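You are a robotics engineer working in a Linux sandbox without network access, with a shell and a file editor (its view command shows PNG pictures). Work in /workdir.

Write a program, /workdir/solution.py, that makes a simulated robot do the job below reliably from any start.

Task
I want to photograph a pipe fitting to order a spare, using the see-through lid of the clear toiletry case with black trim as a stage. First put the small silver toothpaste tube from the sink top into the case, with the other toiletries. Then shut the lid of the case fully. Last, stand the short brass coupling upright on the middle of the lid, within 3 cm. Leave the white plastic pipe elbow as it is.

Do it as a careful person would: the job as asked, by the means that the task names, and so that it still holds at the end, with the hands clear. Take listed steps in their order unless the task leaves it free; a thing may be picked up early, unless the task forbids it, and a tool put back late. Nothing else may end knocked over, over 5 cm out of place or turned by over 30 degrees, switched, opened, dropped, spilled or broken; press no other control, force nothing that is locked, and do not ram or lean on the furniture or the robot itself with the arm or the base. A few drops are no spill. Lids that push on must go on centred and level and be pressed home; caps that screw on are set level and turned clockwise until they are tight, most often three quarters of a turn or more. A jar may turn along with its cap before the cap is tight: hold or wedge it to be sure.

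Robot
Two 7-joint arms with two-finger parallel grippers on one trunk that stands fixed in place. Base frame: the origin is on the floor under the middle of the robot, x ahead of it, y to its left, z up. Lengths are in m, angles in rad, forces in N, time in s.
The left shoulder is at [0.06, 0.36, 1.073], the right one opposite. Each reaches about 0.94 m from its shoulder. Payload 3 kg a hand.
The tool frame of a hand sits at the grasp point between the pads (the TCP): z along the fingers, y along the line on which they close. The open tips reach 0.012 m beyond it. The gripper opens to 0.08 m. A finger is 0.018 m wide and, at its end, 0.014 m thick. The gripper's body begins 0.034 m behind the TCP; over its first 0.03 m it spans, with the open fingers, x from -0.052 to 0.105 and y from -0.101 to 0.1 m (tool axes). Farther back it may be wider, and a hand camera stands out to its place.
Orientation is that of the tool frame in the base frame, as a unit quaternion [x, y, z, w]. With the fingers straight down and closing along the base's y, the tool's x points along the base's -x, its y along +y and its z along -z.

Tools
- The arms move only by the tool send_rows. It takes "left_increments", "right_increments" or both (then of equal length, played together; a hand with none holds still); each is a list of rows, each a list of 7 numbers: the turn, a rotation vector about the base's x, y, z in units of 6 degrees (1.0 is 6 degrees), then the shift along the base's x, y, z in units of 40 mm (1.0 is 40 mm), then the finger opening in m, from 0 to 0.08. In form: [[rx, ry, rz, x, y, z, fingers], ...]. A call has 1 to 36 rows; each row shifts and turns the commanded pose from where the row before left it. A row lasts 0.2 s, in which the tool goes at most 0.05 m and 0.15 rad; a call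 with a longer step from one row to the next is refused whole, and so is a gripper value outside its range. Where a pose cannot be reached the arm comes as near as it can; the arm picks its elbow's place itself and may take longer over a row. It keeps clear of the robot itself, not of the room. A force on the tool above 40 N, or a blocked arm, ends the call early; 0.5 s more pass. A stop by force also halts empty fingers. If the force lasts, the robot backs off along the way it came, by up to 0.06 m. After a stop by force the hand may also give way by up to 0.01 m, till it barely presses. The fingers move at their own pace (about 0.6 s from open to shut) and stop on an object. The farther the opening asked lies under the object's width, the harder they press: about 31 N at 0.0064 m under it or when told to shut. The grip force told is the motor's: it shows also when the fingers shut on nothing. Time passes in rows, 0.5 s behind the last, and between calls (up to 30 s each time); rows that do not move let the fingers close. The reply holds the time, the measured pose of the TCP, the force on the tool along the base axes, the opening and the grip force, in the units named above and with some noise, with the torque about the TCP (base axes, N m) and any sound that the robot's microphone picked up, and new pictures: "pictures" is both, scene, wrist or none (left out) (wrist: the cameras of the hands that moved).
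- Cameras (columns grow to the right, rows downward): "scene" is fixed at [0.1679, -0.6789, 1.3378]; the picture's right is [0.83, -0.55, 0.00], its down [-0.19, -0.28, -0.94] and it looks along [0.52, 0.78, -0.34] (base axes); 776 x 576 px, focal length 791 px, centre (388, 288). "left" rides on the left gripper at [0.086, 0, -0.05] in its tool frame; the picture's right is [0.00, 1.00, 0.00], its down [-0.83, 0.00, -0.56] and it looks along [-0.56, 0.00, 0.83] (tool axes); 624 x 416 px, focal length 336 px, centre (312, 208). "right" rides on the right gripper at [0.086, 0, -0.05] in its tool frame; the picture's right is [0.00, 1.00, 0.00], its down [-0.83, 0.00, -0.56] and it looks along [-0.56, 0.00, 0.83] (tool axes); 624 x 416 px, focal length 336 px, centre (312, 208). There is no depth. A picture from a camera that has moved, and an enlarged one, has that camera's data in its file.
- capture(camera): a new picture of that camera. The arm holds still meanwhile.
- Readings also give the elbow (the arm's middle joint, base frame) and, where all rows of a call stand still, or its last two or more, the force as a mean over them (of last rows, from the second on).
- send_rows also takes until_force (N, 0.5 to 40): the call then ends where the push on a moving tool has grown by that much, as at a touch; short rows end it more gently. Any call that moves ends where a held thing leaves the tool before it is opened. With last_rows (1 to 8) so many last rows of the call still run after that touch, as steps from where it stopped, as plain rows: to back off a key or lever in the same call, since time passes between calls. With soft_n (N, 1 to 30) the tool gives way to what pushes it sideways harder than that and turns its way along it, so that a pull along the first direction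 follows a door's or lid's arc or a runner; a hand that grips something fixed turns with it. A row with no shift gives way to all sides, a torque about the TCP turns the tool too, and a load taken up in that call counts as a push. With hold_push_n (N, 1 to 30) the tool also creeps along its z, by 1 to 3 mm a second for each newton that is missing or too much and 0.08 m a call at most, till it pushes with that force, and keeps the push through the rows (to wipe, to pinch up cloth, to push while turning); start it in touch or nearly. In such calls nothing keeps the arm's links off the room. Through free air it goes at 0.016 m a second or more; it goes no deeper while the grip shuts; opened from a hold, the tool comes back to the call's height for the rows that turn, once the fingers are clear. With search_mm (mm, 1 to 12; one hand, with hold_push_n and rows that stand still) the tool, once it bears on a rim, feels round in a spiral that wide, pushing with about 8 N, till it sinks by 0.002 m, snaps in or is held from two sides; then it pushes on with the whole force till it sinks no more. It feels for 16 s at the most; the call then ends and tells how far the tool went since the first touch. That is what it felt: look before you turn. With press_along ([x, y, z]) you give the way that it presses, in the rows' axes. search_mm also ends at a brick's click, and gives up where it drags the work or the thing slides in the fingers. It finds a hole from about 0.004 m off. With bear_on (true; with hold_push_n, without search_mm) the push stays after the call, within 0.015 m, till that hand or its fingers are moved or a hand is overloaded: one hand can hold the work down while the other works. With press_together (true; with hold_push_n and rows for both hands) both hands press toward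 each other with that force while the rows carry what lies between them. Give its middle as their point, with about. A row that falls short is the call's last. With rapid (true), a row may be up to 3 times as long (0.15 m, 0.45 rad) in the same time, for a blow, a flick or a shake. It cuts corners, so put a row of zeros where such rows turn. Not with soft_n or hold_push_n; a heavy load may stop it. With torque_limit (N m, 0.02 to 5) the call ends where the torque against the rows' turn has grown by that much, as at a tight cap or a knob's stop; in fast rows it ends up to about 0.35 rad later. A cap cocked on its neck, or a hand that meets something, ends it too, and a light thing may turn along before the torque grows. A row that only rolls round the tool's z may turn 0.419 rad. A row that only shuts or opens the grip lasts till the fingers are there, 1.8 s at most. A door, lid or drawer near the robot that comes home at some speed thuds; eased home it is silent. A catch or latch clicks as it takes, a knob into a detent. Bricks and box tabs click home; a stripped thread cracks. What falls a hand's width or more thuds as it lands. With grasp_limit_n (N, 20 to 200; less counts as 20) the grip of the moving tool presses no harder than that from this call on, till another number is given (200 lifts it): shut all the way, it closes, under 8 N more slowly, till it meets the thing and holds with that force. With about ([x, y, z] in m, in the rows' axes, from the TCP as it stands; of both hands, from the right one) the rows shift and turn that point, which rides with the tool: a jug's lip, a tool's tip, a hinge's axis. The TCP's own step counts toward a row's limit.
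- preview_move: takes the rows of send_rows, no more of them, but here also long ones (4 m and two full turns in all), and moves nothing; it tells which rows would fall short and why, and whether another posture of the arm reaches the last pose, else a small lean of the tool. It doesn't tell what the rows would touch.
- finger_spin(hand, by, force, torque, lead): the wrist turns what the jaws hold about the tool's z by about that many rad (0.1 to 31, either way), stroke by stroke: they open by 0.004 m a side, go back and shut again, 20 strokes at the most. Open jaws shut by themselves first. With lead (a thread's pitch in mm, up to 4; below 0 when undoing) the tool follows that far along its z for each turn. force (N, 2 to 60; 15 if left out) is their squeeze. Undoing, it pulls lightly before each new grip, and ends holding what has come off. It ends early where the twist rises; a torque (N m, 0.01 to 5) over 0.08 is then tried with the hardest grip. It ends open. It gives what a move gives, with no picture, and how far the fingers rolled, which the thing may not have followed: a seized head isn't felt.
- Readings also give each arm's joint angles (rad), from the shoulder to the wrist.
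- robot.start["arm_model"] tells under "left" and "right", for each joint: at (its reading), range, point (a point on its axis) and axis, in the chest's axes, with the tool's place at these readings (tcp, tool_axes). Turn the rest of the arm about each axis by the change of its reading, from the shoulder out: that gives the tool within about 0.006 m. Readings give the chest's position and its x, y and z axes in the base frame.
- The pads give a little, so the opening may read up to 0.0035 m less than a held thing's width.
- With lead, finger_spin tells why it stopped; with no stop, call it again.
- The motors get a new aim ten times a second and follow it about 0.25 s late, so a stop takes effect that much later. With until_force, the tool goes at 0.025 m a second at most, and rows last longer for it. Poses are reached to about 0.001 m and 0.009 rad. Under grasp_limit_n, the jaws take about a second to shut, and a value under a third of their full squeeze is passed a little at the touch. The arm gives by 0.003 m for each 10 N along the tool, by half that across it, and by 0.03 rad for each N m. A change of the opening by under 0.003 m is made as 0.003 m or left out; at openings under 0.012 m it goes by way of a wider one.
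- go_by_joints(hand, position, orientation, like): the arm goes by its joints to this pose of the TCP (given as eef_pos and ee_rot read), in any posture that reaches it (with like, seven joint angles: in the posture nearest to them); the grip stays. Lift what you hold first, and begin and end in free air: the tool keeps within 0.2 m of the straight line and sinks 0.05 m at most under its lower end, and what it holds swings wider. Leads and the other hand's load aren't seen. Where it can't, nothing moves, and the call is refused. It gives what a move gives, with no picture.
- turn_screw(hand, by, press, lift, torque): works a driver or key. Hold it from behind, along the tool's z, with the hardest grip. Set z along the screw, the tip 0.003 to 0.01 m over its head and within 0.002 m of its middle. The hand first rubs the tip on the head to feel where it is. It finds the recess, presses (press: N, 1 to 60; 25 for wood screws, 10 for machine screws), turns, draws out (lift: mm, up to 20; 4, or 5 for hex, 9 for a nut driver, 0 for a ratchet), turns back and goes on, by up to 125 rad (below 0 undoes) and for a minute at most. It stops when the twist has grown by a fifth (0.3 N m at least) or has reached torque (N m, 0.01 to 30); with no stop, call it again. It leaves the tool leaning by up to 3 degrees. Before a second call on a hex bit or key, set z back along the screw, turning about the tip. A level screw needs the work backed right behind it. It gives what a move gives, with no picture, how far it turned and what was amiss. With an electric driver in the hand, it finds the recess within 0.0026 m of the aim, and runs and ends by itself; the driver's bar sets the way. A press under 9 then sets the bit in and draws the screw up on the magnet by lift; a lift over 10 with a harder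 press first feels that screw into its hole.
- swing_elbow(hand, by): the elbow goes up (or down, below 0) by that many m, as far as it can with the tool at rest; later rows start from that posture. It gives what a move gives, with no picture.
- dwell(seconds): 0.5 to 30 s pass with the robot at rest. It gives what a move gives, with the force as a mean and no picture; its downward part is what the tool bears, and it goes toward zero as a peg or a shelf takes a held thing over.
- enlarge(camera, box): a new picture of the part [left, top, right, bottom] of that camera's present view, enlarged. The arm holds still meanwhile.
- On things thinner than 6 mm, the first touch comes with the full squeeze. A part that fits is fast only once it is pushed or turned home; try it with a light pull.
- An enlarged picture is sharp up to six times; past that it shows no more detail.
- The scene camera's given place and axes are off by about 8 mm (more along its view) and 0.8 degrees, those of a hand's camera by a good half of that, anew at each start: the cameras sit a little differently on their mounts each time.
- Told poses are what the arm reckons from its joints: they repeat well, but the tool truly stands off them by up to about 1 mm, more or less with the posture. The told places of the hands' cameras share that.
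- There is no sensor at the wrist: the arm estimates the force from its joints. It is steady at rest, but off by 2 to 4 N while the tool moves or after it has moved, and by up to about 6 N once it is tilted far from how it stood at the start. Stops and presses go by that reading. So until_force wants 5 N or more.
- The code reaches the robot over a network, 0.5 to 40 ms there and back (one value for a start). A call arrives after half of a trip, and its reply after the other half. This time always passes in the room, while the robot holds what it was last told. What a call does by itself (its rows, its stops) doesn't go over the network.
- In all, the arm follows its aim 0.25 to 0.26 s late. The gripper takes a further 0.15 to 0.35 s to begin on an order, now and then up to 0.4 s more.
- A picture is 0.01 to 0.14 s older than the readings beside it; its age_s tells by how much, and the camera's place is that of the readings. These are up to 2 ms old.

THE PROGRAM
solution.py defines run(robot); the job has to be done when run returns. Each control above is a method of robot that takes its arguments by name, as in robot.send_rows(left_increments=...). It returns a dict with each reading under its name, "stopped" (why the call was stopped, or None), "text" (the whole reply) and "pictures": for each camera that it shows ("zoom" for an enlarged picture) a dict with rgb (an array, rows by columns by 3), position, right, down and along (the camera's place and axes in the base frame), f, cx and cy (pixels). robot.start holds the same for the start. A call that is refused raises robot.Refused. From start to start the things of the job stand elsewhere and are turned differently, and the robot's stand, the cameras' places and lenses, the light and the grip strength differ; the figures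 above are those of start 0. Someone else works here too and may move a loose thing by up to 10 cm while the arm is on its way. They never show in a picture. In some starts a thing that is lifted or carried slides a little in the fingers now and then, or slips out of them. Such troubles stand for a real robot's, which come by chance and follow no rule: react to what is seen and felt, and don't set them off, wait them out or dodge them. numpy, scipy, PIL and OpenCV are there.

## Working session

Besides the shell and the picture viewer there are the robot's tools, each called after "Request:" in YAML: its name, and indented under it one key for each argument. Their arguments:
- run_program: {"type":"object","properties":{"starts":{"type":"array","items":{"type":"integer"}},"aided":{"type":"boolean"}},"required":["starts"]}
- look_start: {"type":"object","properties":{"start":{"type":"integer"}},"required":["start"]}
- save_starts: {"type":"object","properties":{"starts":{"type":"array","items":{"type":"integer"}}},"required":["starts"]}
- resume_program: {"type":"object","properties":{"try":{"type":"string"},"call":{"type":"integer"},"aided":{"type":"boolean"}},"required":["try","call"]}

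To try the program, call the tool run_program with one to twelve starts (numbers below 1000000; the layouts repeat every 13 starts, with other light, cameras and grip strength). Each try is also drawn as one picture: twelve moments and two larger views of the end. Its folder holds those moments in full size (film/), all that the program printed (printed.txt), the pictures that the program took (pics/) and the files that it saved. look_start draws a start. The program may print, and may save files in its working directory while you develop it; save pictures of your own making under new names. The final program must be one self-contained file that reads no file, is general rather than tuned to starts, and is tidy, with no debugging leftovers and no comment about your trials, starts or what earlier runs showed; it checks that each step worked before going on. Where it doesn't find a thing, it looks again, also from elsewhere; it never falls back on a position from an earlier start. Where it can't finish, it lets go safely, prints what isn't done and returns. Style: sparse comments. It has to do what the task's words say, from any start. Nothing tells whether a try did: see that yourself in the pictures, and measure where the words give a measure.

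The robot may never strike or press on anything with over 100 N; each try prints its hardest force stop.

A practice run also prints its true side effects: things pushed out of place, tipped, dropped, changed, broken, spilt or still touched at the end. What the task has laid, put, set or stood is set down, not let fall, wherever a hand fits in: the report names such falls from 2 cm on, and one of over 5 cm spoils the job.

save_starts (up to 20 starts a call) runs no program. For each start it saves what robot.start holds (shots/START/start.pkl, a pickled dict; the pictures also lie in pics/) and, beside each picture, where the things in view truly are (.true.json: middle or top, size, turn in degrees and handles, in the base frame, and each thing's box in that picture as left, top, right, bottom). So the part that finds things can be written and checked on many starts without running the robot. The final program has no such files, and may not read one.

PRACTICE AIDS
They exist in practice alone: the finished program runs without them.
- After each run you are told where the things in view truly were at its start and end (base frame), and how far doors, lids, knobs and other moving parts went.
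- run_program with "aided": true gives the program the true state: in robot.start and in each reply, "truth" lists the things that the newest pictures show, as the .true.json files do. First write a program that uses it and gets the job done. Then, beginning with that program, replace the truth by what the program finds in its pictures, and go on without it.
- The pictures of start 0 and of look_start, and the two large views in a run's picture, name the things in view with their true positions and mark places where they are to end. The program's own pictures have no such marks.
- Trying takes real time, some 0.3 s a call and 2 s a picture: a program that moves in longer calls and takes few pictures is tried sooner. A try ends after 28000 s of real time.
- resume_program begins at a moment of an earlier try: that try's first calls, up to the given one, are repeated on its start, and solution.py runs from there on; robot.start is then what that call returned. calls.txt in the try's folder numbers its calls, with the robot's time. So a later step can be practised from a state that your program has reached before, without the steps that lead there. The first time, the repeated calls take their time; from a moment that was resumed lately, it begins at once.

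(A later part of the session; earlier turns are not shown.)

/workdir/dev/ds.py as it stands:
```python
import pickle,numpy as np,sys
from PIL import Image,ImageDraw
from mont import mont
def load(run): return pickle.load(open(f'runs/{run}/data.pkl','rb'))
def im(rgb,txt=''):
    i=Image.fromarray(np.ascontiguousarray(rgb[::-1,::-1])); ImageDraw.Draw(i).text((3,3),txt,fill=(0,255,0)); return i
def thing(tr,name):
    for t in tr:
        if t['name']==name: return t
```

```bash
cd /workdir; cat dev/vis.py; cat dev/things.py
```

```text
def sample(image, pixels, border=cv2.BORDER_REPLICATE):
    grid = np.asarray(pixels, np.float32)
    grid = grid.reshape(-1, grid.shape[-2], 2)
    return cv2.remap(image, grid, None, cv2.INTER_LINEAR, borderMode=border).reshape(pixels.shape[:-1] + image.shape[2:])


def normalised(vectors):
    return vectors / (np.linalg.norm(vectors, axis=-1, keepdims=True) + 1e-12)


def climb(score, start, steps, widths):
    """Maximises score(x, edge width), from wide edges to sharp ones."""
    x = np.array(start, float)
    for width in widths:
        simplex = np.vstack([np.zeros(len(x)), np.eye(len(x))]) * width
        best = minimize(lambda d: -score(x + d * steps, width), simplex[0], method='Nelder-Mead',
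                        options={'initial_simplex': simplex, 'xatol': 0.08 * width, 'fatol': 1, 'maxfev': 300})
        x = x + best.x * steps
    return x, -best.fun


def dark(view):
    grey = view.rgb.astype(np.float32) @ np.float32([0.45, 0.4, 0.15])
    return -np.log(grey + 0.1 * np.percentile(grey, 75))


def dark_lines(view):
    size = np.ones((31, 31), np.uint8)
    lines = np.clip(cv2.morphologyEx(view.map(dark, 1.0), cv2.MORPH_TOPHAT, size), 0, 0.8)
    return lines - cv2.blur(lines, (41, 41))


class View:
    """A hand camera's picture; mount corrects the camera's told place (shift and turn in its own axes)."""

    def __init__(self, picture, mount, opening):
        self.opening = opening
        self.rgb = np.asarray(picture['rgb'])
        self.f, self.centre = picture['f'], np.array([picture['cx'], picture['cy']]) - 0.5
        told = np.array([picture['right'], picture['down'], picture['along']]).T
        self.told = np.array(picture['position']), Rot.from_matrix(told).as_matrix()
        self.maps, self.widths, self.cover = {}, {}, None
        self.remount(mount)

    def remount(self, mount):
        self.eye = self.told[0] + self.told[1] @ mount[:3]
        self.axes = self.told[1] @ turn(mount[3:])

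    def depth(self, points):
        return (points - self.eye) @ self.axes[:, 2]

    def pixels(self, points):
        local = (points - self.eye) @ self.axes
        return local[..., :2] / np.maximum(local[..., 2:], 0.01) * self.f + self.centre

    def rays(self, pixels):
        flat = (np.asarray(pixels, float) - self.centre) / self.f
        rays = np.concatenate([flat, np.ones_like(flat[..., :1])], -1) @ self.axes.T
        return rays / np.linalg.norm(rays, axis=-1, keepdims=True)

    def free(self):
        """1 where the picture shows the room, 0 on the hand's own fingers."""
        if 'free' not in self.maps:
            R = self.told[1] @ CAM_AXES.T
            hidden = np.zeros(self.rgb.shape[:2], np.uint8)
            for finger in hand_parts(self.opening)[-2:]:
                outline = self.pixels(self.told[0] + (finger - CAM_AT) @ R.T)
                cv2.fillConvexPoly(hidden, cv2.convexHull(outline.astype(np.int32)), 1)
            self.maps['free'] = 1 - cv2.dilate(hidden, np.ones((21, 21), np.uint8)).astype(np.float32)
        return self.maps['free']

    def map(self, kind, blur=0.0):
        if (kind, blur) not in self.maps:
            self.maps[kind, blur] = cv2.GaussianBlur(self.map(kind), (0, 0), blur) if blur else kind(self)
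        return self.maps[kind, blur]

    def past(self, case):
        """The same view, blind to whatever shows in or through the case."""
        view = copy.copy(self)
        view.cover = self.free().copy()
        points = case.cloud(0)
        points = points[self.depth(points) > 0.02]
        if len(points):
            cv2.fillConvexPoly(view.cover, cv2.convexHull(self.pixels(points).astype(np.int32)), 0)
        return view

    def sees(self, pixels):
        return sample(self.free() if self.cover is None else self.cover, pixels, cv2.BORDER_CONSTANT)

    def contrast(self, kind, edge, outward, width):
        """How much more of the kind lies just inside each edge point than just outside it, from -1 to 1."""
        image = self.map(kind, 0.6 * width)
        step = sample(image, edge - outward * width) - sample(image, edge + outward * width)
        return step / np.sqrt(step ** 2 + 0.25)

    def features(self):
        if 'features' not in self.maps:
            grey = cv2.cvtColor(self.rgb, cv2.COLOR_RGB2GRAY)
            mask = np.full(grey.shape, 255, np.uint8)
            mask[int(0.7 * len(mask)):] = 0
            keys, words = cv2.SIFT_create(1500, contrastThreshold=0.015).detectAndCompute(grey, mask)
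            self.maps['features'] = np.array([k.pt for k in keys]) - 0.25, words
        return self.maps['features']


def calibrate(views):
    """The mount error that makes the rays to features shared by the views meet."""
    pairs = []
    for i, a in enumerate(views):
        for b in views[:i]:
            (pa, wa), (pb, wb) = a.features(), b.features()
            if np.linalg.norm(a.eye - b.eye) < 0.03 or min(len(pa), len(pb)) < 2:
                continue
            good = [m for m, n in cv2.BFMatcher().knnMatch(wa, wb, k=2) if m.distance < 0.8 * n.distance]
            if good:
                pairs.append((a, b, pa[[m.queryIdx for m in good]], pb[[m.trainIdx for m in good]]))

    def misses(mount):
        for view in views:
            view.remount(mount)
        out = [mount / np.repeat([0.005, 0.008], 3) * 0.3]
        for a, b, pa, pb in pairs:
            ra, rb, base = a.rays(pa), b.rays(pb), unit(b.eye - a.eye)
            na, nb = np.cross(base, ra), np.cross(base, rb)
            out.append((na * rb).sum(1) / np.sqrt((na ** 2 + nb ** 2).sum(1)) * a.f)
        return np.concatenate(out)

    mount = np.zeros(6)
    for scale in (6, 3, 1, 0.4):
        mount = least_squares(misses, mount, loss='cauchy', f_scale=scale, x_scale=0.005).x
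    return mount, int((abs(misses(mount)) < 0.7).sum())


def polyline(points, n):
    points = np.array(points, float)
    run = np.r_[0, np.cumsum(np.linalg.norm(np.diff(points, axis=0), axis=1))]
    return np.array([np.interp(np.linspace(0, run[-1], n), run, c) for c in points.T]).T


def arch(half, n):
    return polyline([(a, -v, h) for a, v, h in half[:0:-1]] + half, n)


def trim_model():
    """The black trim as rows of: point, tangent, half width across a flat strap, rod radius, on the lid."""
    post = [(34, 90.5, -2), (36.5, 93.5, -12), (38.3, 96.5, -25), (39.7, 98.5, -40), (40.5, 99.5, -55),
            (40.5, 99.3, -70), (39, 97, -85)]
    rail = [(0, 22), (40, 22), (60, 21), (70, 19), (78, 15), (84, 10), (90, 1)]
    handle = [(81, 0, -9), (80, 20, -8), (78, 35, -5), (75.5, 50, 0), (73, 62, 6)]
    pieces = [(polyline([(side * u - 33.5, end * v, z) for u, v, z in post], 14), 0, 2.7, 0)
              for side in (1, -1) for end in (1, -1)]
    pieces += [(polyline([(-33.3, end * 96.5, -4), (-33.3, end * 99.5, -45)], 7), 10, 0.5, 0) for end in (1, -1)]
    pieces += [(arch([(a, v, h) for v, h in rail], 32), flat, rod, 1)
               for a, flat, rod in ((-0.5, 0, 2.7), (68, 0, 2.7), (33.7, 10, 0.5))]
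    pieces.append((arch(handle, 20), 0, 5, 1))
    return np.vstack([np.c_[line, normalised(np.gradient(line, axis=0)), np.tile(rest, (len(line), 1))]
                      for line, *rest in pieces])


TRIM = trim_model()


def trim_of(case):
    def place(points):
        return np.where(TRIM[:, 8:] > 0, case.on_lid(*points.T), case.at(*points.T))

    middle = place(TRIM[:, :3])
    return middle, place(TRIM[:, :3] + TRIM[:, 3:6]), place(TRIM[:, :3] + TRIM[:, 6:7] * [1, 0, 0]) - middle


def trim_match(case, views, width):
    """Contrast along both edges of the trim, summed for each model point, and how often each was in view."""
    middle, ahead, across = trim_of(case)
    match = seen = 0
    for view in views:
        at, onward, one, other = view.pixels(np.array([middle, ahead, middle + across, middle - across]))
        normal = normalised(onward - at) @ [[0, 1], [-1, 0]]
        rod = TRIM[:, 7] * MM * view.f / np.maximum(view.depth(middle), 0.03)
        half = (abs(((one - other) * normal).sum(1)) / 2 + rod)[:, None]
        at = (one + other) / 2
        edges = np.array([at + normal * half, at - normal * half])
        weight = view.sees(at)
        match = match + view.contrast(dark, edges, np.array([normal, -normal]), width).mean(0) * weight
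        seen = seen + weight
    return match, seen


def fit_case(case, views, widths=(5, 2.5, 1.2)):
    def score(x, width):
        return trim_match(Case(x[:3], x[3], x[4]), views, width)[0].sum()

    x, _ = climb(score, [*case.hinge, case.yaw, case.angle], np.array([MM, MM, MM, 0.012, 0.015]), widths)
    case = Case(x[:3], x[3], x[4])
    match, seen = trim_match(case, views, 1.5)
    case.match = match.sum() / max(seen.sum(), 0.6 * len(TRIM))
    return case


def search_case(views, angle):
    """Slides the trim model through the space in front of the robot and fits the likeliest places."""
    cell, low, size = 0.005, np.array([0.3, -0.4, 0.7]), np.array([140, 170, 90])
    grid = low + cell * np.moveaxis(np.indices(size, dtype=np.float32), 0, -1)
    volume = np.zeros(size, np.float32)
    for view in views:
        pixels = view.pixels(grid)
        volume += sample(view.map(dark_lines, 2.0), pixels) * view.sees(pixels)
    found = []
    for yaw in rad(np.arange(-48, 49, 4)):
        cells = np.round(trim_of(Case(np.zeros(3), yaw, angle))[0][::2] / cell).astype(int)
        first = cells.min(0)
        n = size - (cells.max(0) - first)
        total = sum(volume[i:i + n[0], j:j + n[1], k:k + n[2]] for i, j, k in cells - first)
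        best = np.unravel_index(total.argmax(), total.shape)
        found.append((total[best], Case(low + cell * (best - first), yaw, angle)))
    found.sort(key=lambda f: -f[0])
    return max((fit_case(case, views) for _, case in found[:3]), key=lambda case: case.match)


def log_colour(view):
    rgb = view.rgb.astype(np.float32)
    return np.log(rgb + 0.1 * np.percentile(rgb, 75))


def cool(view):
    return view.map(log_colour) @ np.float32([-1, -3, 4])


def steel(view):
    return view.map(cool) + 0.6 * view.map(dark)


def gloss(view):
    return view.map(cool) - view.map(dark)


def navy(view):
    return 0.5 * view.map(cool) + view.map(dark)


def brass(view):
    r, g, b = np.moveaxis(view.map(log_colour), -1, 0)
    return 2 * (g - b) - 2 * np.maximum(r - 1.6 * g + 0.6 * b, 0)


def rounded_box(x0, x1, y, z, r):
    ball = normalised(np.array([c for c in corners(*[(-1, 0, 1)] * 3) if any(c)], float)) * r
    core = np.array(corners((x0 + r, x1 - r), (r - y, y - r), (r - z, z - r)))
    points = (core[:, None] + ball).reshape(-1, 3)
    return points[ConvexHull(points).vertices] * MM


def circle(x, radius):
    return np.array([(x, radius * np.cos(a), radius * np.sin(a)) for a in np.arange(20) * np.pi / 10]) * MM


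class Thing:
    """A loose thing, posed by its middle and the yaw and pitch of its long axis."""
    match = 0.0

    def __init__(self, pose):
        self.pose = np.array(pose, float)
        self.middle, self.yaw, self.pitch = self.pose[:3], self.pose[3], self.pose[4]
        self.axes = turn([self.pitch * np.sin(self.yaw), -self.pitch * np.cos(self.yaw), 0]) @ turn(UP * self.yaw)
        self.axis = self.axes[:, 0]

    def hull(self, view, shape):
        return cv2.convexHull(view.pixels(self.middle + shape @ self.axes.T).astype(np.float32))[:, 0]

    def edge(self, view, shape, kind, width):
        """Points round the shape's outline, the contrast there for edges of that width in mm, and which are in view."""
        ring = self.hull(view, shape)
        ring = polyline(np.vstack([ring, ring[:1]]), 65)
        points, outward = (ring[1:] + ring[:-1]) / 2, normalised(np.diff(ring, axis=0)) @ [[0, -1], [1, 0]]
        width = view.widths.setdefault(width, np.clip(width * MM * view.f / view.depth(self.middle), 1, 14))
        return points, view.contrast(kind, points, outward, width), view.sees(points)

    def score(self, views, width):
        return sum(self.weights @ self.contrasts(view, width)[:, 0] for view in views)

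    def fitted(self, views, free, widths=(5, 2.5, 1)):
        def posed(x):
            pose = self.pose.copy()
            pose[free] = x
            return type(self)(pose)

        for view in views:
            view.widths.clear()
        steps = np.array([MM, MM, MM, self.turn_step, self.turn_step])[free]
        thing = posed(climb(lambda x, width: posed(x).score(views, width), self.pose[free], steps, widths)[0])
        match, seen = sum(thing.contrasts(view, 1.5) for view in views).T
        thing.match = (match / np.maximum(seen, 0.6))[:2].min()
        return thing


class Tube(Thing):
    cap, body = rounded_box(47.5, 72, 10.3, 10.3, 4), rounded_box(-72, 46, 12, 11, 6)
    shape = np.vstack([cap, body])
    face = np.array(corners((-67, 41.5), (-8, 8), (10.3,))) * MM
    weights, turn_step, sure = np.array([0.5, 0.25, 0.25]), 0.02, 0.24
    name = 'toothpaste tube'

    def cloud(self):
        return self.middle + np.array(corners(np.linspace(-72.5, 72.5, 20), (-13, 13), (-11, 11))) * MM @ self.axes.T

    def rest(self):
        return 0.011

    def contrasts(self, view, width):
        _, whole, whole_seen = self.edge(view, self.shape, steel, width)
        _, face, face_seen = self.edge(view, self.face, gloss, width)
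        points, cap, cap_seen = self.edge(view, self.cap, navy, width)
        if (view.eye - self.middle) @ self.axis < 0.03:
            body = self.hull(view, self.body)
            cap_seen = cap_seen * [cv2.pointPolygonTest(body, tuple(p), False) < 0 for p in points]
        return np.array([[(c * seen).mean(), seen.mean()]
                         for c, seen in ((whole, whole_seen), (cap, cap_seen), (face, face_seen))])


class Coupling(Thing):
    shape = np.vstack([circle(-17, 11), circle(17, 11)])
    bore = circle(17, 7.8)
    weights, turn_step, sure = np.array([0.6, 0.0, 0.4]), 0.06, 0.4
    name = 'brass coupling'

    def cloud(self):
        return self.middle + np.vstack([circle(x, 11.5) for x in (-17, 0, 17)]) @ self.axes.T

    def rest(self):
        return 0.017 if self.standing() else 0.0113

    def standing(self):
        return abs(self.axis[2]) > 0.9

    def contrasts(self, view, width):
        facing = unit(view.eye - self.middle) @ self.axis
        _, whole, whole_seen = self.edge(view, self.shape, brass, width)
        _, bore, bore_seen = self.edge(view, self.bore * np.sign(facing), dark, min(width, 1.5))
        bore_seen = bore_seen * np.clip(3 * abs(facing) - 0.5, 0, 1)
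        return np.array([[(c * seen).mean(), seen.mean()]
                         for c, seen in ((whole, whole_seen), (whole, whole_seen), (bore, bore_seen))])


def blobs(views, kind, points, radius):
    """How much each point stands out as a patch of that kind and size, in the views that show it."""
    total, weakest, count = 0, np.inf, 0
    for view in views:
        size = radius * view.f / np.maximum(view.depth(points), 0.05)
        pixels, response = view.pixels(points), np.zeros(points.shape[:-1], np.float32)
        scale = np.clip(np.round(2 * np.log2(0.45 * size)), 3, 8)
        for s in np.unique(scale):
            patch = view.map(kind, 2 ** (s / 2)) - view.map(kind, 2 ** (s / 2 + 1.5))
            response = np.where(scale == s, sample(patch, pixels), response)
        seen = view.sees(pixels) > 0.5
        total, count = total + response * seen, count + seen
        weakest = np.minimum(weakest, np.where(seen, response, np.inf))
    enough = count >= min(2, len(views))
    return np.where(enough, (total / np.maximum(count, 1) + np.minimum(weakest, 9)) / 2, -1)


def peaks(views, kind, radius, low, high, allowed, n):
    grid = np.stack(np.meshgrid(*[np.arange(a, b + 1e-6, 0.006) for a, b in zip(low[::-1], high[::-1])],
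                                indexing='ij')[::-1], -1)
    response = np.where(allowed(grid), blobs(views, kind, grid, radius), -1)
    top = (response == maximum_filter(response, 5)) & (response > 0)
    return grid[top][np.argsort(-response[top])[:n]]


def search_tube(views, low, high, allowed, pitches=(0,)):
    """Tries a body in every direction from each likely cap, then fits the best few."""
    caps = peaks(views, navy, 0.012, low, high, allowed, 25)
    if not len(caps):
        return None
    angles = np.array([(y, p) for y in rad(np.arange(-180, 180, 5)) for p in rad(pitches)])
    axes = np.array([level(y) * np.cos(p) + UP * np.sin(p) for y, p in angles])
    bodies = caps[:, None, None] - axes[:, None] * np.linspace(0.025, 0.125, 6)[:, None]
    body = np.clip(blobs(views, steel, bodies, 0.013), -0.2, 0.3).mean(-1) - ~allowed(bodies).all(-1)
    tubes = [Tube([*(cap - axes[k] * 0.06), *angles[k]]) for cap, k in zip(caps, body.argmax(1))]
    tubes.sort(key=lambda t: -t.score(views, 5))
    free = [0, 1, 3] + [2] * bool(high[2] > low[2]) + [4] * (len(pitches) > 1)
    tubes = [tube.fitted(views, free) for tube in tubes[:3]]
    return max(tubes, key=lambda t: t.match + t.score(views, 1.5) / len(views))


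def search_coupling(views, low, high, allowed):
    """Fits the likeliest brass patches, both standing and lying."""
    found = []
    free = [0, 1] + [2] * bool(high[2] > low[2])
    spots = [Coupling([*spot, 0, np.pi / 2]) for spot in peaks(views, brass, 0.013, low, high, allowed, 12)]
    spots.sort(key=lambda c: -c.score(views, 5))
    for spot in spots[:3]:
        lying = max((Coupling([*spot.middle, yaw, 0]) for yaw in rad(np.arange(0, 180, 15))),
                    key=lambda c: c.score(views, 2.5))
        found += [spot.fitted(views, free), lying.fitted(views, free + [3])]
    return max(found, key=lambda c: c.match, default=None)


Tube.search, Coupling.search = staticmethod(search_tube), staticmethod(search_coupling)
```

```bash
cd /workdir; cat dev/job.py; cat dev/hook.py; cat dev/env.py
```

```text
class Stuck(Exception):
    pass


class Job:
    def __init__(self, robot):
        self.robot, self.arm = robot, Arm(robot, 'right')
        self.mount = np.zeros(6)
        self.views = [View(robot.start['pictures']['right'], self.mount, self.arm.opening)]
        self.case = self.counter = self.held = None
        self.things, self.sightings = {}, {}

    # Moving

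    def obstacles(self, but=None):
        return np.vstack([self.case.cloud()] + [t.cloud() for kind, t in self.things.items() if kind is not but])

    def gap(self, solid, poses, cloud):
        """Least distance to the cloud, the counter and the wall side behind the case."""
        least = 0.05
        for p, R in poses:
            points = solid.placed(p, R)
            near = cloud[((cloud > points.min(0) - least) & (cloud < points.max(0) + least)).all(1)]
            least = min(least, solid.gaps(p, R, near).min(initial=least),
                        self.case.hinge[0] + 0.08 - points[:, 0].max(),
                        3 * (points[:, 2].min() - (self.counter or 0)))
        return least

    def travel(self, p, R, grip=None):
        """Goes straight to the pose, or over the top where something is in the way."""
        arm = self.arm
        here, way = (arm.p, arm.R), [(p, R)]
        if self.case:
            solid, cloud = Solid(max(arm.opening, grip or 0)), self.obstacles()
            enough = min(0.02, self.gap(solid, [here, (p, R)], cloud) - MM)
            for rise in (0, 0.04, 0.08, 0.14, 0.2):
                if self.gap(solid, steps_along([here, *way], 0.02, 0.15), cloud) > enough:
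                    break
                top = max(arm.p[2], p[2]) + rise
                way = [(np.r_[arm.p[:2], top], arm.R), (np.r_[p[:2], top], R), (p, R)]
        return arm.follow(way, grip=grip)

    # Looking

    def look(self):
        return View(self.robot.capture(camera='right')['pictures']['right'], self.mount, self.arm.opening)

    def look_at(self, target, offset, yaw):
        """A picture of the target with the camera at that offset from it, or farther off if it's tight there."""
        for scale in (1, 1.15, 1.3, 1.5):
            pose = looking(target + scale * np.array(offset), target, yaw)
            if not self.case or self.gap(Solid(0.08), [pose], self.obstacles()) > 0.02:
                break
        self.travel(*pose, grip=0.08)
        return self.look()

    def case_views(self):
        case = self.case
        shots = [((-160, 0, 210), 0.0), ((-90, -140, 200), 1.0)]
        if split(self.arm.R)[1] > case.yaw + 0.5:
            shots.reverse()
        return [self.look_at(case.at(-30, 0, 0), case.axes @ offset * MM, case.yaw + yaw) for offset, yaw in shots]

    def recalibrate(self, views):
        self.views += views
        self.mount, _ = calibrate(self.views)

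    def overview(self, middle):
        return [self.look_at(middle, (-0.11, 0.0, 0.44), 0.0), self.look_at(middle, (0.03, -0.17, 0.39), 1.3)]

    def find_case(self, views=None):
        """Updates the case's pose and lid angle, searching anew if it isn't where it was."""
        if self.case:
            views = views or self.case_views()
            angles = [self.case.angle] + list(rad(np.arange(0, 96, 4)))
            guess = max((Case(self.case.hinge, self.case.yaw, a) for a in angles),
                        key=lambda c: trim_match(c, views, 6)[0].sum())
            case = fit_case(guess, views, (8, 4, 2, 1.2))
            if case.match > 0.3:
                self.case = case
                return views
        for middle in ((0.56, 0.0), (0.62, 0.15), (0.6, -0.15)):
            views = self.overview(np.r_[middle, 0.86])
            if not self.case:
                self.recalibrate(views)
                views = self.views
            for angle in (92, 0, 45):
                case = search_case(views, rad(angle))
                if case.match > 0.3:
                    self.case = case
                    return views
        raise Stuck('the case was not found')

    def outside_case(self, points):
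        u, v, z = np.moveaxis(self.case.local(points), -1, 0)
        return (abs(u + 33) > 42) | (abs(v) > 100) | (z < -100) | (z > 10)

    def settle(self, thing, views):
        """Takes a thing that is found at the counter's level as resting flat on it."""
        flat = abs(thing.pitch) < rad(12) or thing.pitch == np.pi / 2
        if self.counter and flat and abs(thing.middle[2] - thing.rest() - self.counter) < 0.006:
            thing = type(thing)([*thing.middle[:2], self.counter + thing.rest(), thing.yaw,
                                 thing.pitch if thing.pitch > 1 else 0])
            thing = thing.fitted(views, [0, 1] + [3] * (thing.pitch == 0), (2, 1))
        return thing

    def spot(self, kind, views):
        views = [view.past(self.case) for view in views]
        low, high = np.array([0.25, -0.3, self.case.hinge[2] - 0.25]), self.case.hinge + [0.04, 0.45, 0.0]
        thing = kind.search(views, low, high, self.outside_case)
        if thing and thing.match > kind.sure:
            self.things[kind], self.sightings[kind] = self.settle(thing, views), views
            return True
        self.things.pop(kind, None)
        return False

    def find(self, kind, near):
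        """Looks round the given place first, then over the counter and the basin."""
        front = self.case.at(-190, 0, -100)
        for middle in (np.r_[near[:2], front[2]], front, front + [0, 0.2, 0], front + [-0.12, 0, 0]):
            views = [self.look_at(middle, (-0.07, 0.0, 0.36), 0.0), self.look_at(middle, (-0.02, -0.13, 0.32), 1.2)]
            if self.spot(kind, views):
                return self.things[kind]
        raise Stuck(f'the {kind.name} was not found')

    def still_there(self, kind):
        """Checks in a new picture that the thing hasn't moved, and sharpens its pose."""
        thing, view = self.things[kind], self.look().past(self.case)
        free = [0, 1] + [3] * (abs(thing.pitch) < 1)
        seen = thing.fitted([view], free, (2.5, 1))
        if seen.match < kind.sure or np.linalg.norm(seen.cloud() - thing.cloud(), axis=1).max() > 0.007:
            return False
        self.sightings[kind] = self.sightings[kind][-2:] + [view]
        self.things[kind] = thing.fitted(self.sightings[kind], free, (2, 1))
        return True

    def survey(self):
        Arm(self.robot, 'left').move(np.array([0.4, 0.38, 1.32]))
        self.find_case()
        self.recalibrate(self.case_views())
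        self.find_case(self.views[-4:])
        for kind in (Tube, Coupling):
            if not self.spot(kind, self.views[1:]):
                self.find(kind, self.case.at(-250, 0, 0))
        self.counter = np.mean([t.middle[2] - t.rest() for t in self.things.values()])
        for kind, thing in self.things.items():
            self.things[kind] = self.settle(thing, self.sightings[kind])

    # Picking up

    def best_grasp(self, kind, options):
        """Of (cost, offset from the thing's middle, orientation, way in), the cheapest that leaves the hand room."""
        solid, cloud, middle = Solid(OPEN), self.obstacles(kind), self.things[kind].middle
        best = (np.inf, None)
        for option in sorted(options, key=lambda o: o[0]):
            cost, offset, R, back = option
            if cost < best[0] and rad(-68) < split(R)[1] < rad(222):
                gap = self.gap(solid, [(middle + offset + back * d, R) for d in (0, 0.03, 0.06, 0.1)], cloud)
                if gap > 0.003:
                    best = min(best, (cost + max(0.011 - gap, 0) / MM, option), key=lambda b: b[0])
        return best[1]

    def pick(self, kind, options):
        """Grips the thing, finding it anew whenever it has moved; false if no option leaves room for the hand."""
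        arm = self.arm
        for _ in range(5):
            grasp = self.best_grasp(kind, options(self.things[kind]))
            if grasp is None:
                return False
            _, offset, R, back = grasp

            def spot(height):
                return self.things[kind].middle + offset + back * height

            if (self.travel(spot(0.1), R, OPEN) and self.still_there(kind)
                    and arm.move(spot(0.04), R) and self.still_there(kind)
                    and arm.move(spot(0), R, step=0.005, until_force=8)):
                if 0.018 < arm.fingers(0, grasp_limit_n=200) < 0.031:
                    thing = self.things.pop(kind)
                    self.held = Grip(thing, arm)
                    return True
                arm.fingers(OPEN)
            if arm.p[2] < spot(0.09)[2]:
                arm.move(spot(0.1), R)
            self.find(kind, self.things[kind].middle)
        raise Stuck(f'the {kind.name} could not be picked up')

    def carry(self, way, **options):
        """Moves with the held thing; false if it was lost, in which case it has been found again."""
        arm = self.arm
        arrived = arm.follow(way, **options)
        if arm.opening > 0.012 and 'left the tool' not in arm.text:
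            return True
        kind, self.held = type(self.held.thing), None
        place = arm.p
        arm.move(arm.p + UP * 0.06)
        self.find(kind, place)
        return False

    def way_to(self, goal, R):
        """A way for the held thing that stays low over the counter and rises in front of the case."""
        arm, case = self.arm, self.case
        solid, cloud = self.held.solid(arm.opening), self.obstacles()
        back, here = -case.axes[:, 0], (arm.p, arm.R)
        ahead = (solid.placed(*here) - arm.p)[solid.placed(*here)[:, 2] < case.hinge[2] + 0.1] @ -back
        offset = self.held.middle(*here) - arm.p
        ways = []
        for lift in (0.015, 0.045, 0.1):
            for extra in (0.0, 0.03, 0.07):
                stage = case.at(-105, 0, 0) + back * (ahead.max() + extra)
                stage -= case.axes[:, 1] * (offset @ case.axes[:, 1])
                stage[2] = arm.p[2] + lift
                for first in (lift, 0.005):
                    way = [(arm.p + UP * first, arm.R), (stage, arm.R), (np.r_[stage[:2], goal[2] - 0.02], arm.R), (goal, R)]
                    gap = self.gap(solid, steps_along(way, 0.015, 0.1), cloud)
                    if gap > 0.008:
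                        return way
                    ways.append((gap, way))
        return max(ways, key=lambda w: w[0])[1]

    # The three steps

    def pack_tube(self):
        arm = self.arm
        for _ in range(5):
            if not self.pick(Tube, tube_grasps):
                raise Stuck('there is no room to grip the tube')
            case, grip = self.case, self.held
            far = np.sign(grip.middle(np.zeros(3), np.eye(3))[0] * -1)
            on_cap = grip.axes[0, 0] > 0
            middle, angles = ((-32, 2, 0), (88, 20, -42)) if on_cap else ((-31, 4, 2), (88, 24, -46))
            axes = case.axes @ Rot.from_euler('ZYX', angles, degrees=True).as_matrix()
            lean = np.arctan2(abs(grip.axes[2, 0]), abs(grip.axes[0, 0])) * np.sign(grip.axes[2, 0] * -grip.axes[0, 0])
            R = axes @ leaning(0, lean)
            over = case.at(*middle) - grip.middle(np.zeros(3), R) + case.axes @ [-0.03, 0, 0.06]
            way = self.way_to(over + case.axes @ [-0.04, 0, 0.0], R)
            if not (self.carry(way[:2], step=0.015) and self.carry(way[2:] + [(over, R)], step=0.025)):
                continue
            self.look()
            p = case.at(*middle) - grip.middle(np.zeros(3), R)
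            if not self.carry([(p, R)], step=0.005, until_force=8):
                continue
            arm.fingers(arm.opening + 0.007)
            self.held = None
            arm.move(arm.p + case.axes @ [-0.035, 0, 0.045], step=0.015)
            self.find_case()
            return
        raise Stuck('the tube is not in the case')

    def swing_lid(self):
        """Pinches the handle and leads it round the hinge, so that the light case isn't tipped."""
        arm, case, end = self.arm, self.case, rad(38)

        def hand(angle):
            share = (rad(92) - angle) / (rad(92) - end)
            return join(-case.axes[:, 1] * rad(22 + 26 * share), case.yaw + np.pi / 2), -10 + 2 * share

        R, height = hand(case.angle)
        self.travel(case.on_lid(140, -5, height - 10), R, 0.035)
        self.look()
        if arm.move(case.on_lid(88, -5, height), R, step=0.005, until_force=8) and arm.fingers(0, grasp_limit_n=20) > 0.008:
            # A slight pull away from the hinge is harmless; a push would shoot the case backward.
            arm.follow([(case.on_lid(88 + 2 * (np.cos(a) - np.cos(case.angle)), -5, hand(a)[1], a), hand(a)[0])
                        for a in np.linspace(case.angle, end, 9)[1:]], step=0.005, swing=0.04)
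            self.case = case = Case(case.hinge, case.yaw, end)
        arm.fingers(0.03, grasp_limit_n=200)
        arm.move(arm.p + case.on_lid(26, 0, 0) - case.hinge, step=0.01)

    def press_lid(self):
        """Pushes the handle down with the shut fingertips till the catch clicks; true if it did."""
        arm, case = self.arm, self.case
        R = join(-case.axes[:, 1] * rad(20), case.yaw + np.pi / 2)
        behind = np.cross(case.axes[:, 1], -R[:, 2])

        def tips(angle, above=0.0):
            return case.on_lid(82, -5, -8, angle) - R[:, 2] * (0.02 + above) - behind * 0.004

        self.travel(tips(case.angle, 0.015), R, 0.0)
        self.look()
        arm.follow([(tips(a), R) for a in np.linspace(max(case.angle, rad(4)), rad(4), 6)], step=0.005)
        for depth in np.arange(0, 0.0151, 0.0015):
            if 'click' in arm.text or np.linalg.norm(arm.force) > 30:
                break
            arm.move(tips(rad(2), -depth), R, step=0.002)
        clicked = 'click' in arm.text
        arm.move(tips(0, 0.045), R, step=0.015)
        self.case = Case(case.hinge, case.yaw, 0.0)
        return clicked

    def shut_lid(self):
        for _ in range(4):
            if self.case.angle > rad(48):
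                self.swing_lid()
            clicked = self.press_lid()
            self.find_case()
            if self.case.angle < rad(1.7 if clicked else 1.0):
                return
        raise Stuck('the lid is not fully shut')

    def stand_coupling(self):
        arm = self.arm
        for _ in range(5):
            if not self.pick(Coupling, lambda c: coupling_grasps(c, self.case)):
                raise Stuck('there is no room to grip the coupling')
            case, grip = self.case, self.held
            lean = upright_lean(grip.axes[:, 0])
            R = leaning(case.yaw + np.pi * (lean < 0), lean)
            p = case.at(-33.5, 0, 22.5 + 17) - grip.middle(np.zeros(3), R)
            way = self.way_to(p + case.axes @ [-0.06, 0, 0.02], R)
            if not (self.carry(way[:2], step=0.015) and self.carry(way[2:] + [(p + UP * 0.015, R)], step=0.025)):
                continue
            self.look()
            if not self.carry([(p - UP * 0.006, R)], step=0.002, until_force=5):
                continue
            arm.fingers(OPEN)
            self.held = None
            arm.move(arm.p - R[:, 2] * 0.06, step=0.02)
            self.look()
            self.find_case()
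            return
        raise Stuck('the coupling does not stand on the lid')


OPEN = 0.046


class Grip:
    """Where a held thing sits in the tool frame."""

    def __init__(self, thing, arm):
        self.thing, self.taken = thing, (arm.p, arm.R)
        self.offset = arm.R.T @ (thing.middle - arm.p) * [1, 0, 1]
        self.axes = arm.R.T @ thing.axes

    def middle(self, p, R):
        return p + R @ self.offset

    def solid(self, opening):
        return Solid(opening, [self.offset + (self.thing.cloud() - self.thing.middle) @ self.taken[1]])


def tube_grasps(tube):
    """Grips on either end, with the rest of the tube pointing away from the hand's camera."""
    options = []
    for far, reach in ((1, 0.055), (-1, 0.06)):
        yaw, pitch = heading(far * tube.axis), far * tube.pitch
        for lean in (15, 8, 0, 24):
            for roll in (0, 7, -7, 14, -14):
                R = leaning(yaw, rad(lean) + pitch, rad(roll))
                offset = -far * reach * tube.axis + tube.axes[:, 2] * (7 + 0.62 * abs(roll)) * MM
                cost = 0.1 * abs(lean - 15) + 0.3 * abs(roll) + (far < 0) + 0.5 * abs(split(R)[1] - 1.3)
                options.append((cost, offset, R, UP))
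    return options


def upright_lean(axis):
    """The lean of the hand at which an axis, given in the tool frame, stands upright."""
    return np.arctan(axis[0] / axis[2]) if axis[2] else np.pi / 2


def coupling_grasps(coupling, case):
    options = []
    if coupling.standing():
        yaws, leans, height = case.yaw + rad(np.arange(-180, 180, 15)), (20, 30, -20, -30, -45, -55), 0.006
    else:
        yaws, leans, height = (coupling.yaw, coupling.yaw + np.pi), (-45, -38, -30, 30), 0.008
    for yaw in yaws:
        for lean in leans:
            R = leaning(yaw, rad(lean))
            away = unit(R[:, 2] * [1, 1, 0]) @ case.axes[:, 0]
            options.append((2 * (1 - away) + 0.05 * abs(lean - 20), UP * height, R, -R[:, 2]))
    return options


def run(robot):
    job = Job(robot)
    steps = [job.survey, job.pack_tube, job.shut_lid, job.stand_coupling]
    try:
        for step in steps:
            step()
    except (Stuck, robot.Refused) as why:
        print('Not done:', why)


import pickle, sys, time, traceback
_LOG, _DATA, _TRUE, _SEEN = [], [], {}, {}
_NAMES = ['travel toothpaste', 'brass coupling', 'clear toiletry case', 'clear toiletry case lid']
def _where():
    f = sys._getframe(2); names = []
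    while f:
        if f.f_code.co_name in Job.__dict__ and f.f_code.co_name not in ('look', 'travel', 'look_at'): names.append(f.f_code.co_name)
        f = f.f_back
    return '<'.join(names[:2])
def _truth(r):
    out = []
    for t in r.get('truth', []):
        _TRUE[t['name']] = t
        if t['name'] in _NAMES:
            d = [t[k] for k in ('centre', 'yaw', 'tilt', 'now', 'pivot') if k in t and not (k == 'centre' and 'pivot' in t)]
            if _SEEN.get(t['name']) != d: out.append(t['name'].split()[-1] + ' ' + ' '.join(map(str, d)))
            _SEEN[t['name']] = d
    return ' | '.join(out)
_send = Arm.send
def _s(self, rows, **kw):
    r = _send(self, rows, **kw)
    extra = [x[:100] for x in self.text.split('\n') if x and not x.startswith(('left', 'right', 'chest', 'clock'))]
    t, y = split(self.R); hand = ''
    if _J and _J[0].held is not None and _TRUE:
        tt = _truth(r); n = _NAMES[isinstance(_J[0].held.thing, Coupling)]
        hand = 'INHAND %s' % ((self.R.T @ (np.array(_TRUE[n]['centre']) - self.p) - _J[0].held.offset) * 1000).round() + ' ' + tt
    else: hand = _truth(r)
    _LOG.append('%5.1f %-24s %s t%.0f y%.0f F%s op %s %s %s' % (r['clock'], _where(), self.p.round(4), np.degrees(np.linalg.norm(t)), np.degrees(y), self.force.round(), self.opening, hand, ' '.join(extra)))
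    return r
Arm.send = _s
def _look(self):
    r = self.robot.capture(camera='right'); tt = _truth(r)
    _DATA.append((_where(), r['pictures']['right'], self.arm.p, self.arm.R, self.arm.opening, list(_TRUE.values())))
    _LOG.append('      pic %d %s' % (len(_DATA) - 1, tt))
    return View(r['pictures']['right'], self.mount, self.arm.opening)
Job.look = _look
def _state(j):
    out = []
    if j.case:
        c = j.case; s = 'case %s %.1f %.1f m%.2f' % (c.hinge.round(4), np.degrees(c.yaw), np.degrees(c.angle), getattr(c, 'match', 0))
        l = _TRUE.get(_NAMES[3])
        if l: s += ' ERR %s %.1f' % (((c.hinge - l['pivot']) * 1000).round(1), np.degrees(c.angle) - l['now'])
        out.append(s)
    for k, t in j.things.items():
        s = '%s %s %s m%.2f' % (k.__name__, t.middle.round(4), np.degrees(t.pose[3:]).round(), t.match)
        l = _TRUE.get(_NAMES[k is Coupling])
        if l: s += ' ERR %s' % ((t.middle - l['centre']) * 1000).round(1)
        out.append(s)
    return '; '.join(out)
def _wrap(name):
    f = getattr(Job, name)
    def g(self, *a, **k):
        r = f(self, *a, **k); _LOG.append('      %s -> %s: %s' % (name, r if isinstance(r, (bool, np.bool_)) else '', _state(self))); return r
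    setattr(Job, name, g)
for _n in ('find_case', 'spot', 'still_there', 'survey', 'tube_is_in', 'coupling_stands', 'check_grip'):
    if hasattr(Job, _n): _wrap(_n)
_J = []
_init = Job.__init__
def _i(self, robot): _init(self, robot); _J.append(self); _LOG.append(_truth(robot.start))
Job.__init__ = _i
_run = run
def run(robot):
    try: _run(robot)
    finally:
        pickle.dump(_DATA, open('data.pkl', 'wb')); pickle.dump(_J[0].mount, open('mount.pkl', 'wb')); open('log.txt', 'w').write('\n'.join(_LOG) + '\n')
import sys,time,glob;sys.path.insert(0,'dev')
exec(open('dev/base.py').read()+open('dev/vis.py').read()+open('dev/things.py').read())
from ds import *;import tl
np.set_printoptions(precision=1,suppress=True,linewidth=200)
MOUNT=pickle.load(open('dev/mounts.pkl','rb'))
def views(run):
    D=load(run); out=[]; T={}
    for tag,pic,p,R,op,tr in D:
        v=View(pic,MOUNT[run],op); T=dict(T); T.update({t['name']:t for t in tr}); v.T=T; v.seen={t['name'] for t in tr}; v.tag,v.p,v.R,v.op=tag,p,R,op; v.run=run; out.append(v)
    return out
RUNS=[f'012_start{s}' if s else '011_start0' for s in range(13)]
def tcase(v):
    l=v.T['clear toiletry case lid']; return Case(l['pivot'],(heading(l['axis'])-np.pi/2+rad(v.T['clear toiletry case']['yaw']+90))/2,rad(l['now']))

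def cerr(c,t): return np.r_[t.local(c.hinge),np.degrees([c.yaw-t.yaw,c.angle-t.angle])]
def sview(s,m): return View(tl.start(s)['pictures']['right'],m,0.08)
def ttube(v): t=v.T['travel toothpaste']; return Tube([*t['centre'],rad(t['yaw']),0])
def tcoup(v): t=v.T['brass coupling']; return Coupling([*t['centre'],0,np.pi/2])
def terr(a,t): return np.r_[(a.middle-t.middle)@turn(UP*t.yaw)*1000,(np.degrees(a.yaw-t.yaw)+180)%360-180,np.degrees(a.pitch)]
def outside(case):
    def f(P):
        l=case.local(P); return ~((abs(l[...,0]+33)<42)&(abs(l[...,1])<100)&(l[...,2]>-100))
    return f
def draw(v,things,crop=None):
    I=np.ascontiguousarray(v.rgb)
    I=I.copy()
    for t in things:
        for shape in [t.shape]+([t.cap,t.face] if isinstance(t,Tube) else [t.bore]):
            r=cv2.convexHull(v.pixels(t.middle+shape@t.axes.T).astype(np.float32))
            cv2.polylines(I,[np.round(r*8).astype(np.int32)],True,(0,255,0),1,cv2.LINE_AA,3)
    return im(I,v.tag)
```

```bash
cd /workdir; cat dev/a1.py; cat dev/ds.py dev/tl.py dev/mont.py dev/t7.py; cat runs/013_start3/log.txt; ls runs/013_start3
```

```text
import pickle,builtins
LOG=[]
def print(*a): LOG.append(' '.join(str(x) for x in a))
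def thing(r,name):
    for t in r.get('truth',[]):
        if t['name']==name: return t
TRUE={}
def note(arm,tag):
    r=arm.reply
    out=[]
    for n in ['travel toothpaste','brass coupling','clear toiletry case','clear toiletry case lid']:
        t=thing(r,n)
        if t:
            d={k:t[k] for k in('centre','yaw','tilt','now','pivot') if k in t and not(k=='centre' and 'pivot' in t)}
            if TRUE.get(n+'_')!=d: out.append(n.split()[-1]+' '+' '.join(str(x) for x in d.values()))
            TRUE[n]=t;TRUE[n+'_']=d
    extra=[x[:130] for x in arm.text.split('\n') if x and not x.startswith(('left','right','chest','clock'))]
    print('%5.1f %-9s'%(r['clock'],tag),arm.p.round(4),'F',arm.force.round(0),'op',arm.opening,'|',' | '.join(out),*extra)
def tcase():
    l=TRUE['clear toiletry case lid']; return Case(l['pivot'],heading(l['axis'])-np.pi/2,rad(l['now']))
def ttube():
    t=TRUE['travel toothpaste']; return np.array(t['centre']),level(rad(t['yaw']))
def tcoup(): return np.array(TRUE['brass coupling']['centre'])
def coup_cloud(c): return np.array([c+level(a)*0.0115+UP*z for a in np.arange(12)*np.pi/6 for z in(-0.008,0.004,0.017)])
DATA=[]
def shot(arm,tag):
    r=arm.robot.capture(camera='right'); arm.reply=dict(arm.reply,truth=r['truth'])
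    DATA.append((tag,r['pictures']['right'],arm.p,arm.R,arm.opening,r['truth'])); note(arm,tag)
def tube_grasp(c,d,case,coup):
    cloud=np.vstack([case.cloud(),coup_cloud(coup)]); H=Solid(hand_parts(0.045)); best=None
    for sign,s0 in((1,0.055),(-1,0.061)):
        far=d*sign; yaw=heading(far)
        if -rad(120)>yaw or yaw<-rad(90): 
            if (yaw+2*np.pi)>rad(212): continue
        for lean in(15,8,0,25):
          for roll in(0,8,-8,15,-15):
            R=leaning(yaw,rad(lean),rad(roll)); p=c-far*s0+UP*0.005
            gap=min(min(H.gaps(p+UP*h,R,cloud).min() for h in(0,0.02,0.05)),0.012)
            score=gap*1000-abs(lean-15)*0.1-abs(roll)*0.3-(sign<0)*1-abs(split(R)[1]-1.3)*0.5
            if best is None or score>best[0]: best=(score,p,R,far,s0,lean,roll,gap)
    return best[1:]
def run(robot):
    arm=Arm(robot,'right'); left=Arm(robot,'left'); arm.text=''; note(arm,'start')
    try: job(robot,arm,left)
    finally: pickle.dump(DATA,open('data.pkl','wb')); open('log.txt','w').write('\n'.join(LOG)+'\n')
def job(robot,arm,left):
    left.move(np.array([0.42,0.40,1.30]))
    for cam,tg,yaw in[((0.50,-0.05,1.25),(0.58,0.0,0.85),0),((0.50,0.08,1.17),(0.66,0.02,0.88),-0.3),((0.58,-0.16,1.20),(0.62,0.02,0.86),1.3)]:
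        arm.move(*looking(np.array(cam),np.array(tg),yaw)); shot(arm,'survey')
    for attempt in range(3):
        case=tcase();c,d=ttube()
        p,R,far,s,lean,roll,gap=tube_grasp(c,d,case,tcoup()); print('grasp',s,lean,roll,round(gap,4),np.degrees(split(R)[1]).round())
        ok=arm.follow([(p+UP*0.22,R),(p+UP*0.10,R)],grip=0.045); shot(arm,'above')
        if np.linalg.norm(ttube()[0]-c)>0.002: print('MOVED'); continue
        arm.move(p+UP*0.04,R); note(arm,'low')
        if np.linalg.norm(ttube()[0]-c)>0.002: print('MOVED low'); continue
        arm.move(p,R,step=0.02); note(arm,'at')
        if np.linalg.norm(ttube()[0]-c)>0.002: print('MOVED at'); arm.move(p+UP*0.1); continue
        break
    arm.fingers(0); note(arm,'grip')
    T0=turn(UP*heading(far))@turn([rad(roll),0,0]); Rrel=T0.T@arm.R; prel=T0.T@(arm.p-c)
    def inhand(): print('      in hand',(arm.R.T@(ttube()[0]-arm.p)*1000).round(0))
    inhand()
    arm.move(p+UP*0.02,step=0.015); shot(arm,'lifted'); inhand()
    cen,e=((-31,3,2),(-2,24,-46)) if s<0.058 else ((-32,0,0),(-2,20,-42))
    T=case.axes@Rot.from_euler('ZYX',[90+e[0],e[1],e[2]],degrees=True).as_matrix()
    Rr=T@Rrel; pr=case.at(*cen)+T@prel; B=case.axes
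    arm.follow([(np.r_[p[:2],case.hinge[2]+0.03],R),(pr+B@[-0.12,0,0.07],Rr)]); note(arm,'carry'); inhand()
    arm.move(pr+B@[-0.03,0,0.06],Rr); shot(arm,'pre'); inhand()
    arm.move(pr,Rr,step=0.01); note(arm,'in'); inhand(); print('      tube in case',case.local(ttube()[0]).round())
    arm.fingers(arm.opening+0.007); note(arm,'open'); print('      tube in case',case.local(ttube()[0]).round())
    arm.move(arm.p+B@[-0.035,0,0.045],step=0.015); note(arm,'out'); print('      tube in case',case.local(ttube()[0]).round())
    for cam,tg,yaw in[((-190,0,210),(-30,0,0),0),((-120,-140,200),(-30,0,0),1.0)]:
        arm.move(*looking(case.at(*cam),case.at(*tg),case.yaw+yaw),grip=0.08); shot(arm,'case')
    case=tcase(); B=case.axes; a0=case.angle
    H=lambda tilt: join(-B[:,1]*rad(tilt),case.yaw+np.pi/2)
    arm.move(case.on_lid(140,-5,-20),H(22),grip=0.035); shot(arm,'overlid')
    arm.move(case.on_lid(88,-5,-10),H(22),step=0.01); note(arm,'handle')
    arm.fingers(0,grasp_limit_n=20); note(arm,'pinch')
    for ths in((86,80,73,66),(59,52,45,38)):
        way=[]
        for th in ths:
            k=(np.degrees(a0)-th)/(np.degrees(a0)-38)
            way.append((case.on_lid(88+2*np.cos(rad(th)),-5,-10+2*k,rad(th)),H(22+26*k)))
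        arm.follow(way,step=0.005,swing=0.04); note(arm,'arc')
    arm.fingers(0.03,grasp_limit_n=200); note(arm,'letgo')
    arm.move(case.on_lid(112,-5,-8,rad(38)),step=0.01)
    R=H(20); ty=B@np.array([np.cos(rad(20)),0,np.sin(rad(20))])
    tip=lambda th,gap: case.on_lid(82,-5,-8,rad(th))-R[:,2]*(0.020+gap/1000)-ty*0.004
    arm.move(tip(38,15),R,grip=0.0); shot(arm,'overbar')
    arm.follow([(tip(th,0),R) for th in(38,30,22)],step=0.005); note(arm,'push')
    arm.follow([(tip(th,0),R) for th in(14,8,4)],step=0.005); note(arm,'push')
    for k in range(9):
        arm.move(tip(2,-1.5*k),R,step=0.002); note(arm,'press')
        if 'click' in arm.text or arm.force[2]>30: break
    arm.move(tip(0,45),R,step=0.015); note(arm,'off')
    for cam,tg,yaw in[((-120,-140,200),(-30,0,0),1.0),((-230,0,170),(-60,0,-20),0)]:
        arm.move(*looking(case.at(*cam),case.at(*tg),case.yaw+yaw),grip=0.08); shot(arm,'shut')
    for attempt in range(3):
        case=tcase(); c=tcoup(); cloud=case.cloud(); Hd=Solid(hand_parts(0.05)); best=None
        for lean in(20,25,30):
            for yaw in(0,-20,20,-40,40):
                R=leaning(case.yaw+rad(yaw),rad(lean)); p=c+UP*0.005
                gap=min(Hd.gaps(p,R,cloud).min(),0.02); sc=gap*1000-lean*0.1-abs(yaw)*0.05
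                if best is None or sc>best[0]: best=(sc,R,lean,yaw,gap)
        _,R,lean,yaw,gap=best; print('coupling grasp',lean,yaw,gap)
        if gap<0.002: return
        arm.move(p-R[:,2]*0.10,R,grip=0.05); shot(arm,'above')
        if np.linalg.norm(tcoup()-c)>0.002: print('MOVED'); continue
        arm.move(p-R[:,2]*0.04,R); note(arm,'low')
        if np.linalg.norm(tcoup()-c)>0.002: print('MOVED low'); continue
        arm.move(p,R,step=0.02); note(arm,'at')
        if np.linalg.norm(tcoup()-c)>0.002: print('MOVED at'); arm.move(p+UP*0.1); continue
        break
    arm.fingers(0); note(arm,'grip')
    def inhand(): print('      in hand',((tcoup()-arm.p)*1000).round(0))
    arm.move(p-R[:,2]*0.02,R); shot(arm,'lifted'); inhand()
    Rp=leaning(case.yaw,rad(lean)); top=case.at(-33,0,23.5+22)
    arm.follow([(p-R[:,2]*0.17,R),(top+UP*0.02-case.axes[:,0]*0.07,Rp)]); note(arm,'carry'); inhand()
    arm.move(top+UP*0.012,Rp); shot(arm,'overtop'); inhand()
    arm.move(top-UP*0.012,Rp,step=0.002,until_force=5); note(arm,'down'); inhand(); print('      on lid',case.local(tcoup()).round())
    arm.fingers(0.045); note(arm,'open')
    arm.move(arm.p-Rp[:,2]*0.06,step=0.02); shot(arm,'placed'); print('      on lid',tcase().local(tcoup()).round())
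    arm.move(*looking(case.at(-120,-140,200),case.at(-30,0,20),case.yaw+1),grip=0.08); shot(arm,'end')
import pickle,numpy as np,sys
from PIL import Image,ImageDraw
from mont import mont
def load(run): return pickle.load(open(f'runs/{run}/data.pkl','rb'))
def im(rgb,txt=''):
    i=Image.fromarray(np.ascontiguousarray(rgb[::-1,::-1])); ImageDraw.Draw(i).text((3,3),txt,fill=(0,255,0)); return i
def thing(tr,name):
    for t in tr:
        if t['name']==name: return t
import json,pickle,numpy as np
def truth(s):
    T={}
    for c in ['scene','left','right']:
        for t in json.load(open(f'shots/{s}/pics/000_{c}.true.json'))['things']:
            T.setdefault(t['name'],t)
    return T
def start(s): return pickle.load(open(f'shots/{s}/start.pkl','rb'))
import sys
from PIL import Image, ImageDraw
def mont(files,cols,out,w=None):
    ims=[Image.open(f).convert('RGB') if isinstance(f,str) else f for f in files]
    if w: ims=[i.resize((w,int(i.height*w/i.width)),Image.LANCZOS) for i in ims]
    W=max(i.width for i in ims);H=max(i.height for i in ims)
    M=Image.new('RGB',(W*cols,H*((len(ims)+cols-1)//cols)))
    for k,i in enumerate(ims):
        M.paste(i,(k%cols*W,k//cols*H))
        if isinstance(files[k],str): ImageDraw.Draw(M).text((k%cols*W+3,k//cols*H+3),files[k][-32:],fill=(255,255,0))
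    M.save(out)
if __name__=='__main__':
    a=sys.argv; mont(a[4:],int(a[2]),a[1],int(a[3]) or None)
exec(open('dev/env.py').read())
ims=[]
def zoom(v,things,c,r):
    S=4; u,w=v.pixels(np.array(c)).round().astype(int); I=cv2.copyMakeBorder(v.rgb,300,300,300,300,0)[w+300-r:w+300+r,u+300-r:u+300+r]
    S=500/(2*r); I=cv2.resize(I,(500,500),interpolation=cv2.INTER_CUBIC)
    for t,col in zip(things,[(0,255,0),(255,0,0)]):
        for shape in [t.shape]+([t.cap,t.face] if isinstance(t,Tube) else [t.bore]):
            p=(v.pixels(t.middle+shape@t.axes.T)-[u-r,w-r]+0.5)*S-0.5
            cv2.polylines(I,[np.round(cv2.convexHull(p.astype(np.float32))*8).astype(np.int32)],True,col,1,cv2.LINE_AA,3)
    return Image.fromarray(I)
if __name__=='__main__':
  for s in (2,9,5,7):
    V=views(RUNS[s]); case=tcase(V[0]); v=[v for v in V if v.tag=='above'][0]; T=ttube(v); d=np.array([0.17,0.17,0])
    a=search_tube([v],T.middle-d,T.middle+d,outside(case)); ims.append(zoom(v,[T,a],T.middle,130 if s!=2 else 260))
  for s,k in((5,0),(5,2),(7,0),(7,2)):
    V=views(RUNS[s]); T=tcoup(V[0]); ims.append(zoom(V[k],[T,T.fitted(V[:3],[0,1,2])],T.middle,30)); print(T.fitted(V[:3],[0,1,2]).middle-T.middle)
  mont(ims,4,'/tmp/a.png')
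toothpaste [0.553, 0.001, 0.855] 152.0 0 | case [0.715, 0.002, 0.907] -77.0 0 | lid 92.3 [0.744, 0.029, 0.957] | coupling [0.441, -0.032, 0.861] -137.0 0
  2.1 survey                   [0.3993 0.3809 1.3198] t0 y-0 F[-0.  1.  0.] op 0.08  
  4.2 overview<find_case       [5.128e-01 6.000e-04 1.222e+00] t20 y0 F[-0. -0.  0.] op 0.08  
      pic 0 
  7.1 overview<find_case       [ 0.5944 -0.0964  1.183 ] t15 y80 F[1. 0. 1.] op 0.08  
      pic 1 
      find_case -> : case [0.7464 0.0261 0.9676] 11.8 91.0 m0.54 ERR [ 2.4 -2.9 10.6] -1.3
  9.9 case_views<survey        [ 0.6898 -0.0498  1.1247] t6 y69 F[ 0. -0.  0.] op 0.08  
      pic 2 
 12.3 case_views<survey        [0.6475 0.0045 1.1316] t3 y12 F[-0.  0.  1.] op 0.08  
      pic 3 
      find_case -> : case [0.7445 0.0283 0.9595] 12.7 92.2 m0.56 ERR [ 0.5 -0.7  2.5] -0.1
      spot -> True: case [0.7445 0.0283 0.9595] 12.7 92.2 m0.56 ERR [ 0.5 -0.7  2.5] -0.1; Tube [0.5553 0.     0.8578] [153.   0.] m0.40 ERR [ 2.3 -1.   2.8]
      spot -> True: case [0.7445 0.0283 0.9595] 12.7 92.2 m0.56 ERR [ 0.5 -0.7  2.5] -0.1; Tube [0.5553 0.     0.8578] [153.   0.] m0.40 ERR [ 2.3 -1.   2.8]; Coupling [ 0.4426 -0.0332  0.8649] [ 0. 90.] m0.71 ERR [ 1.6 -1.2  3.9]
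calls.txt
data.pkl
film
film.png
log.txt
mount.pkl
pics
printed.txt
solution.py
```

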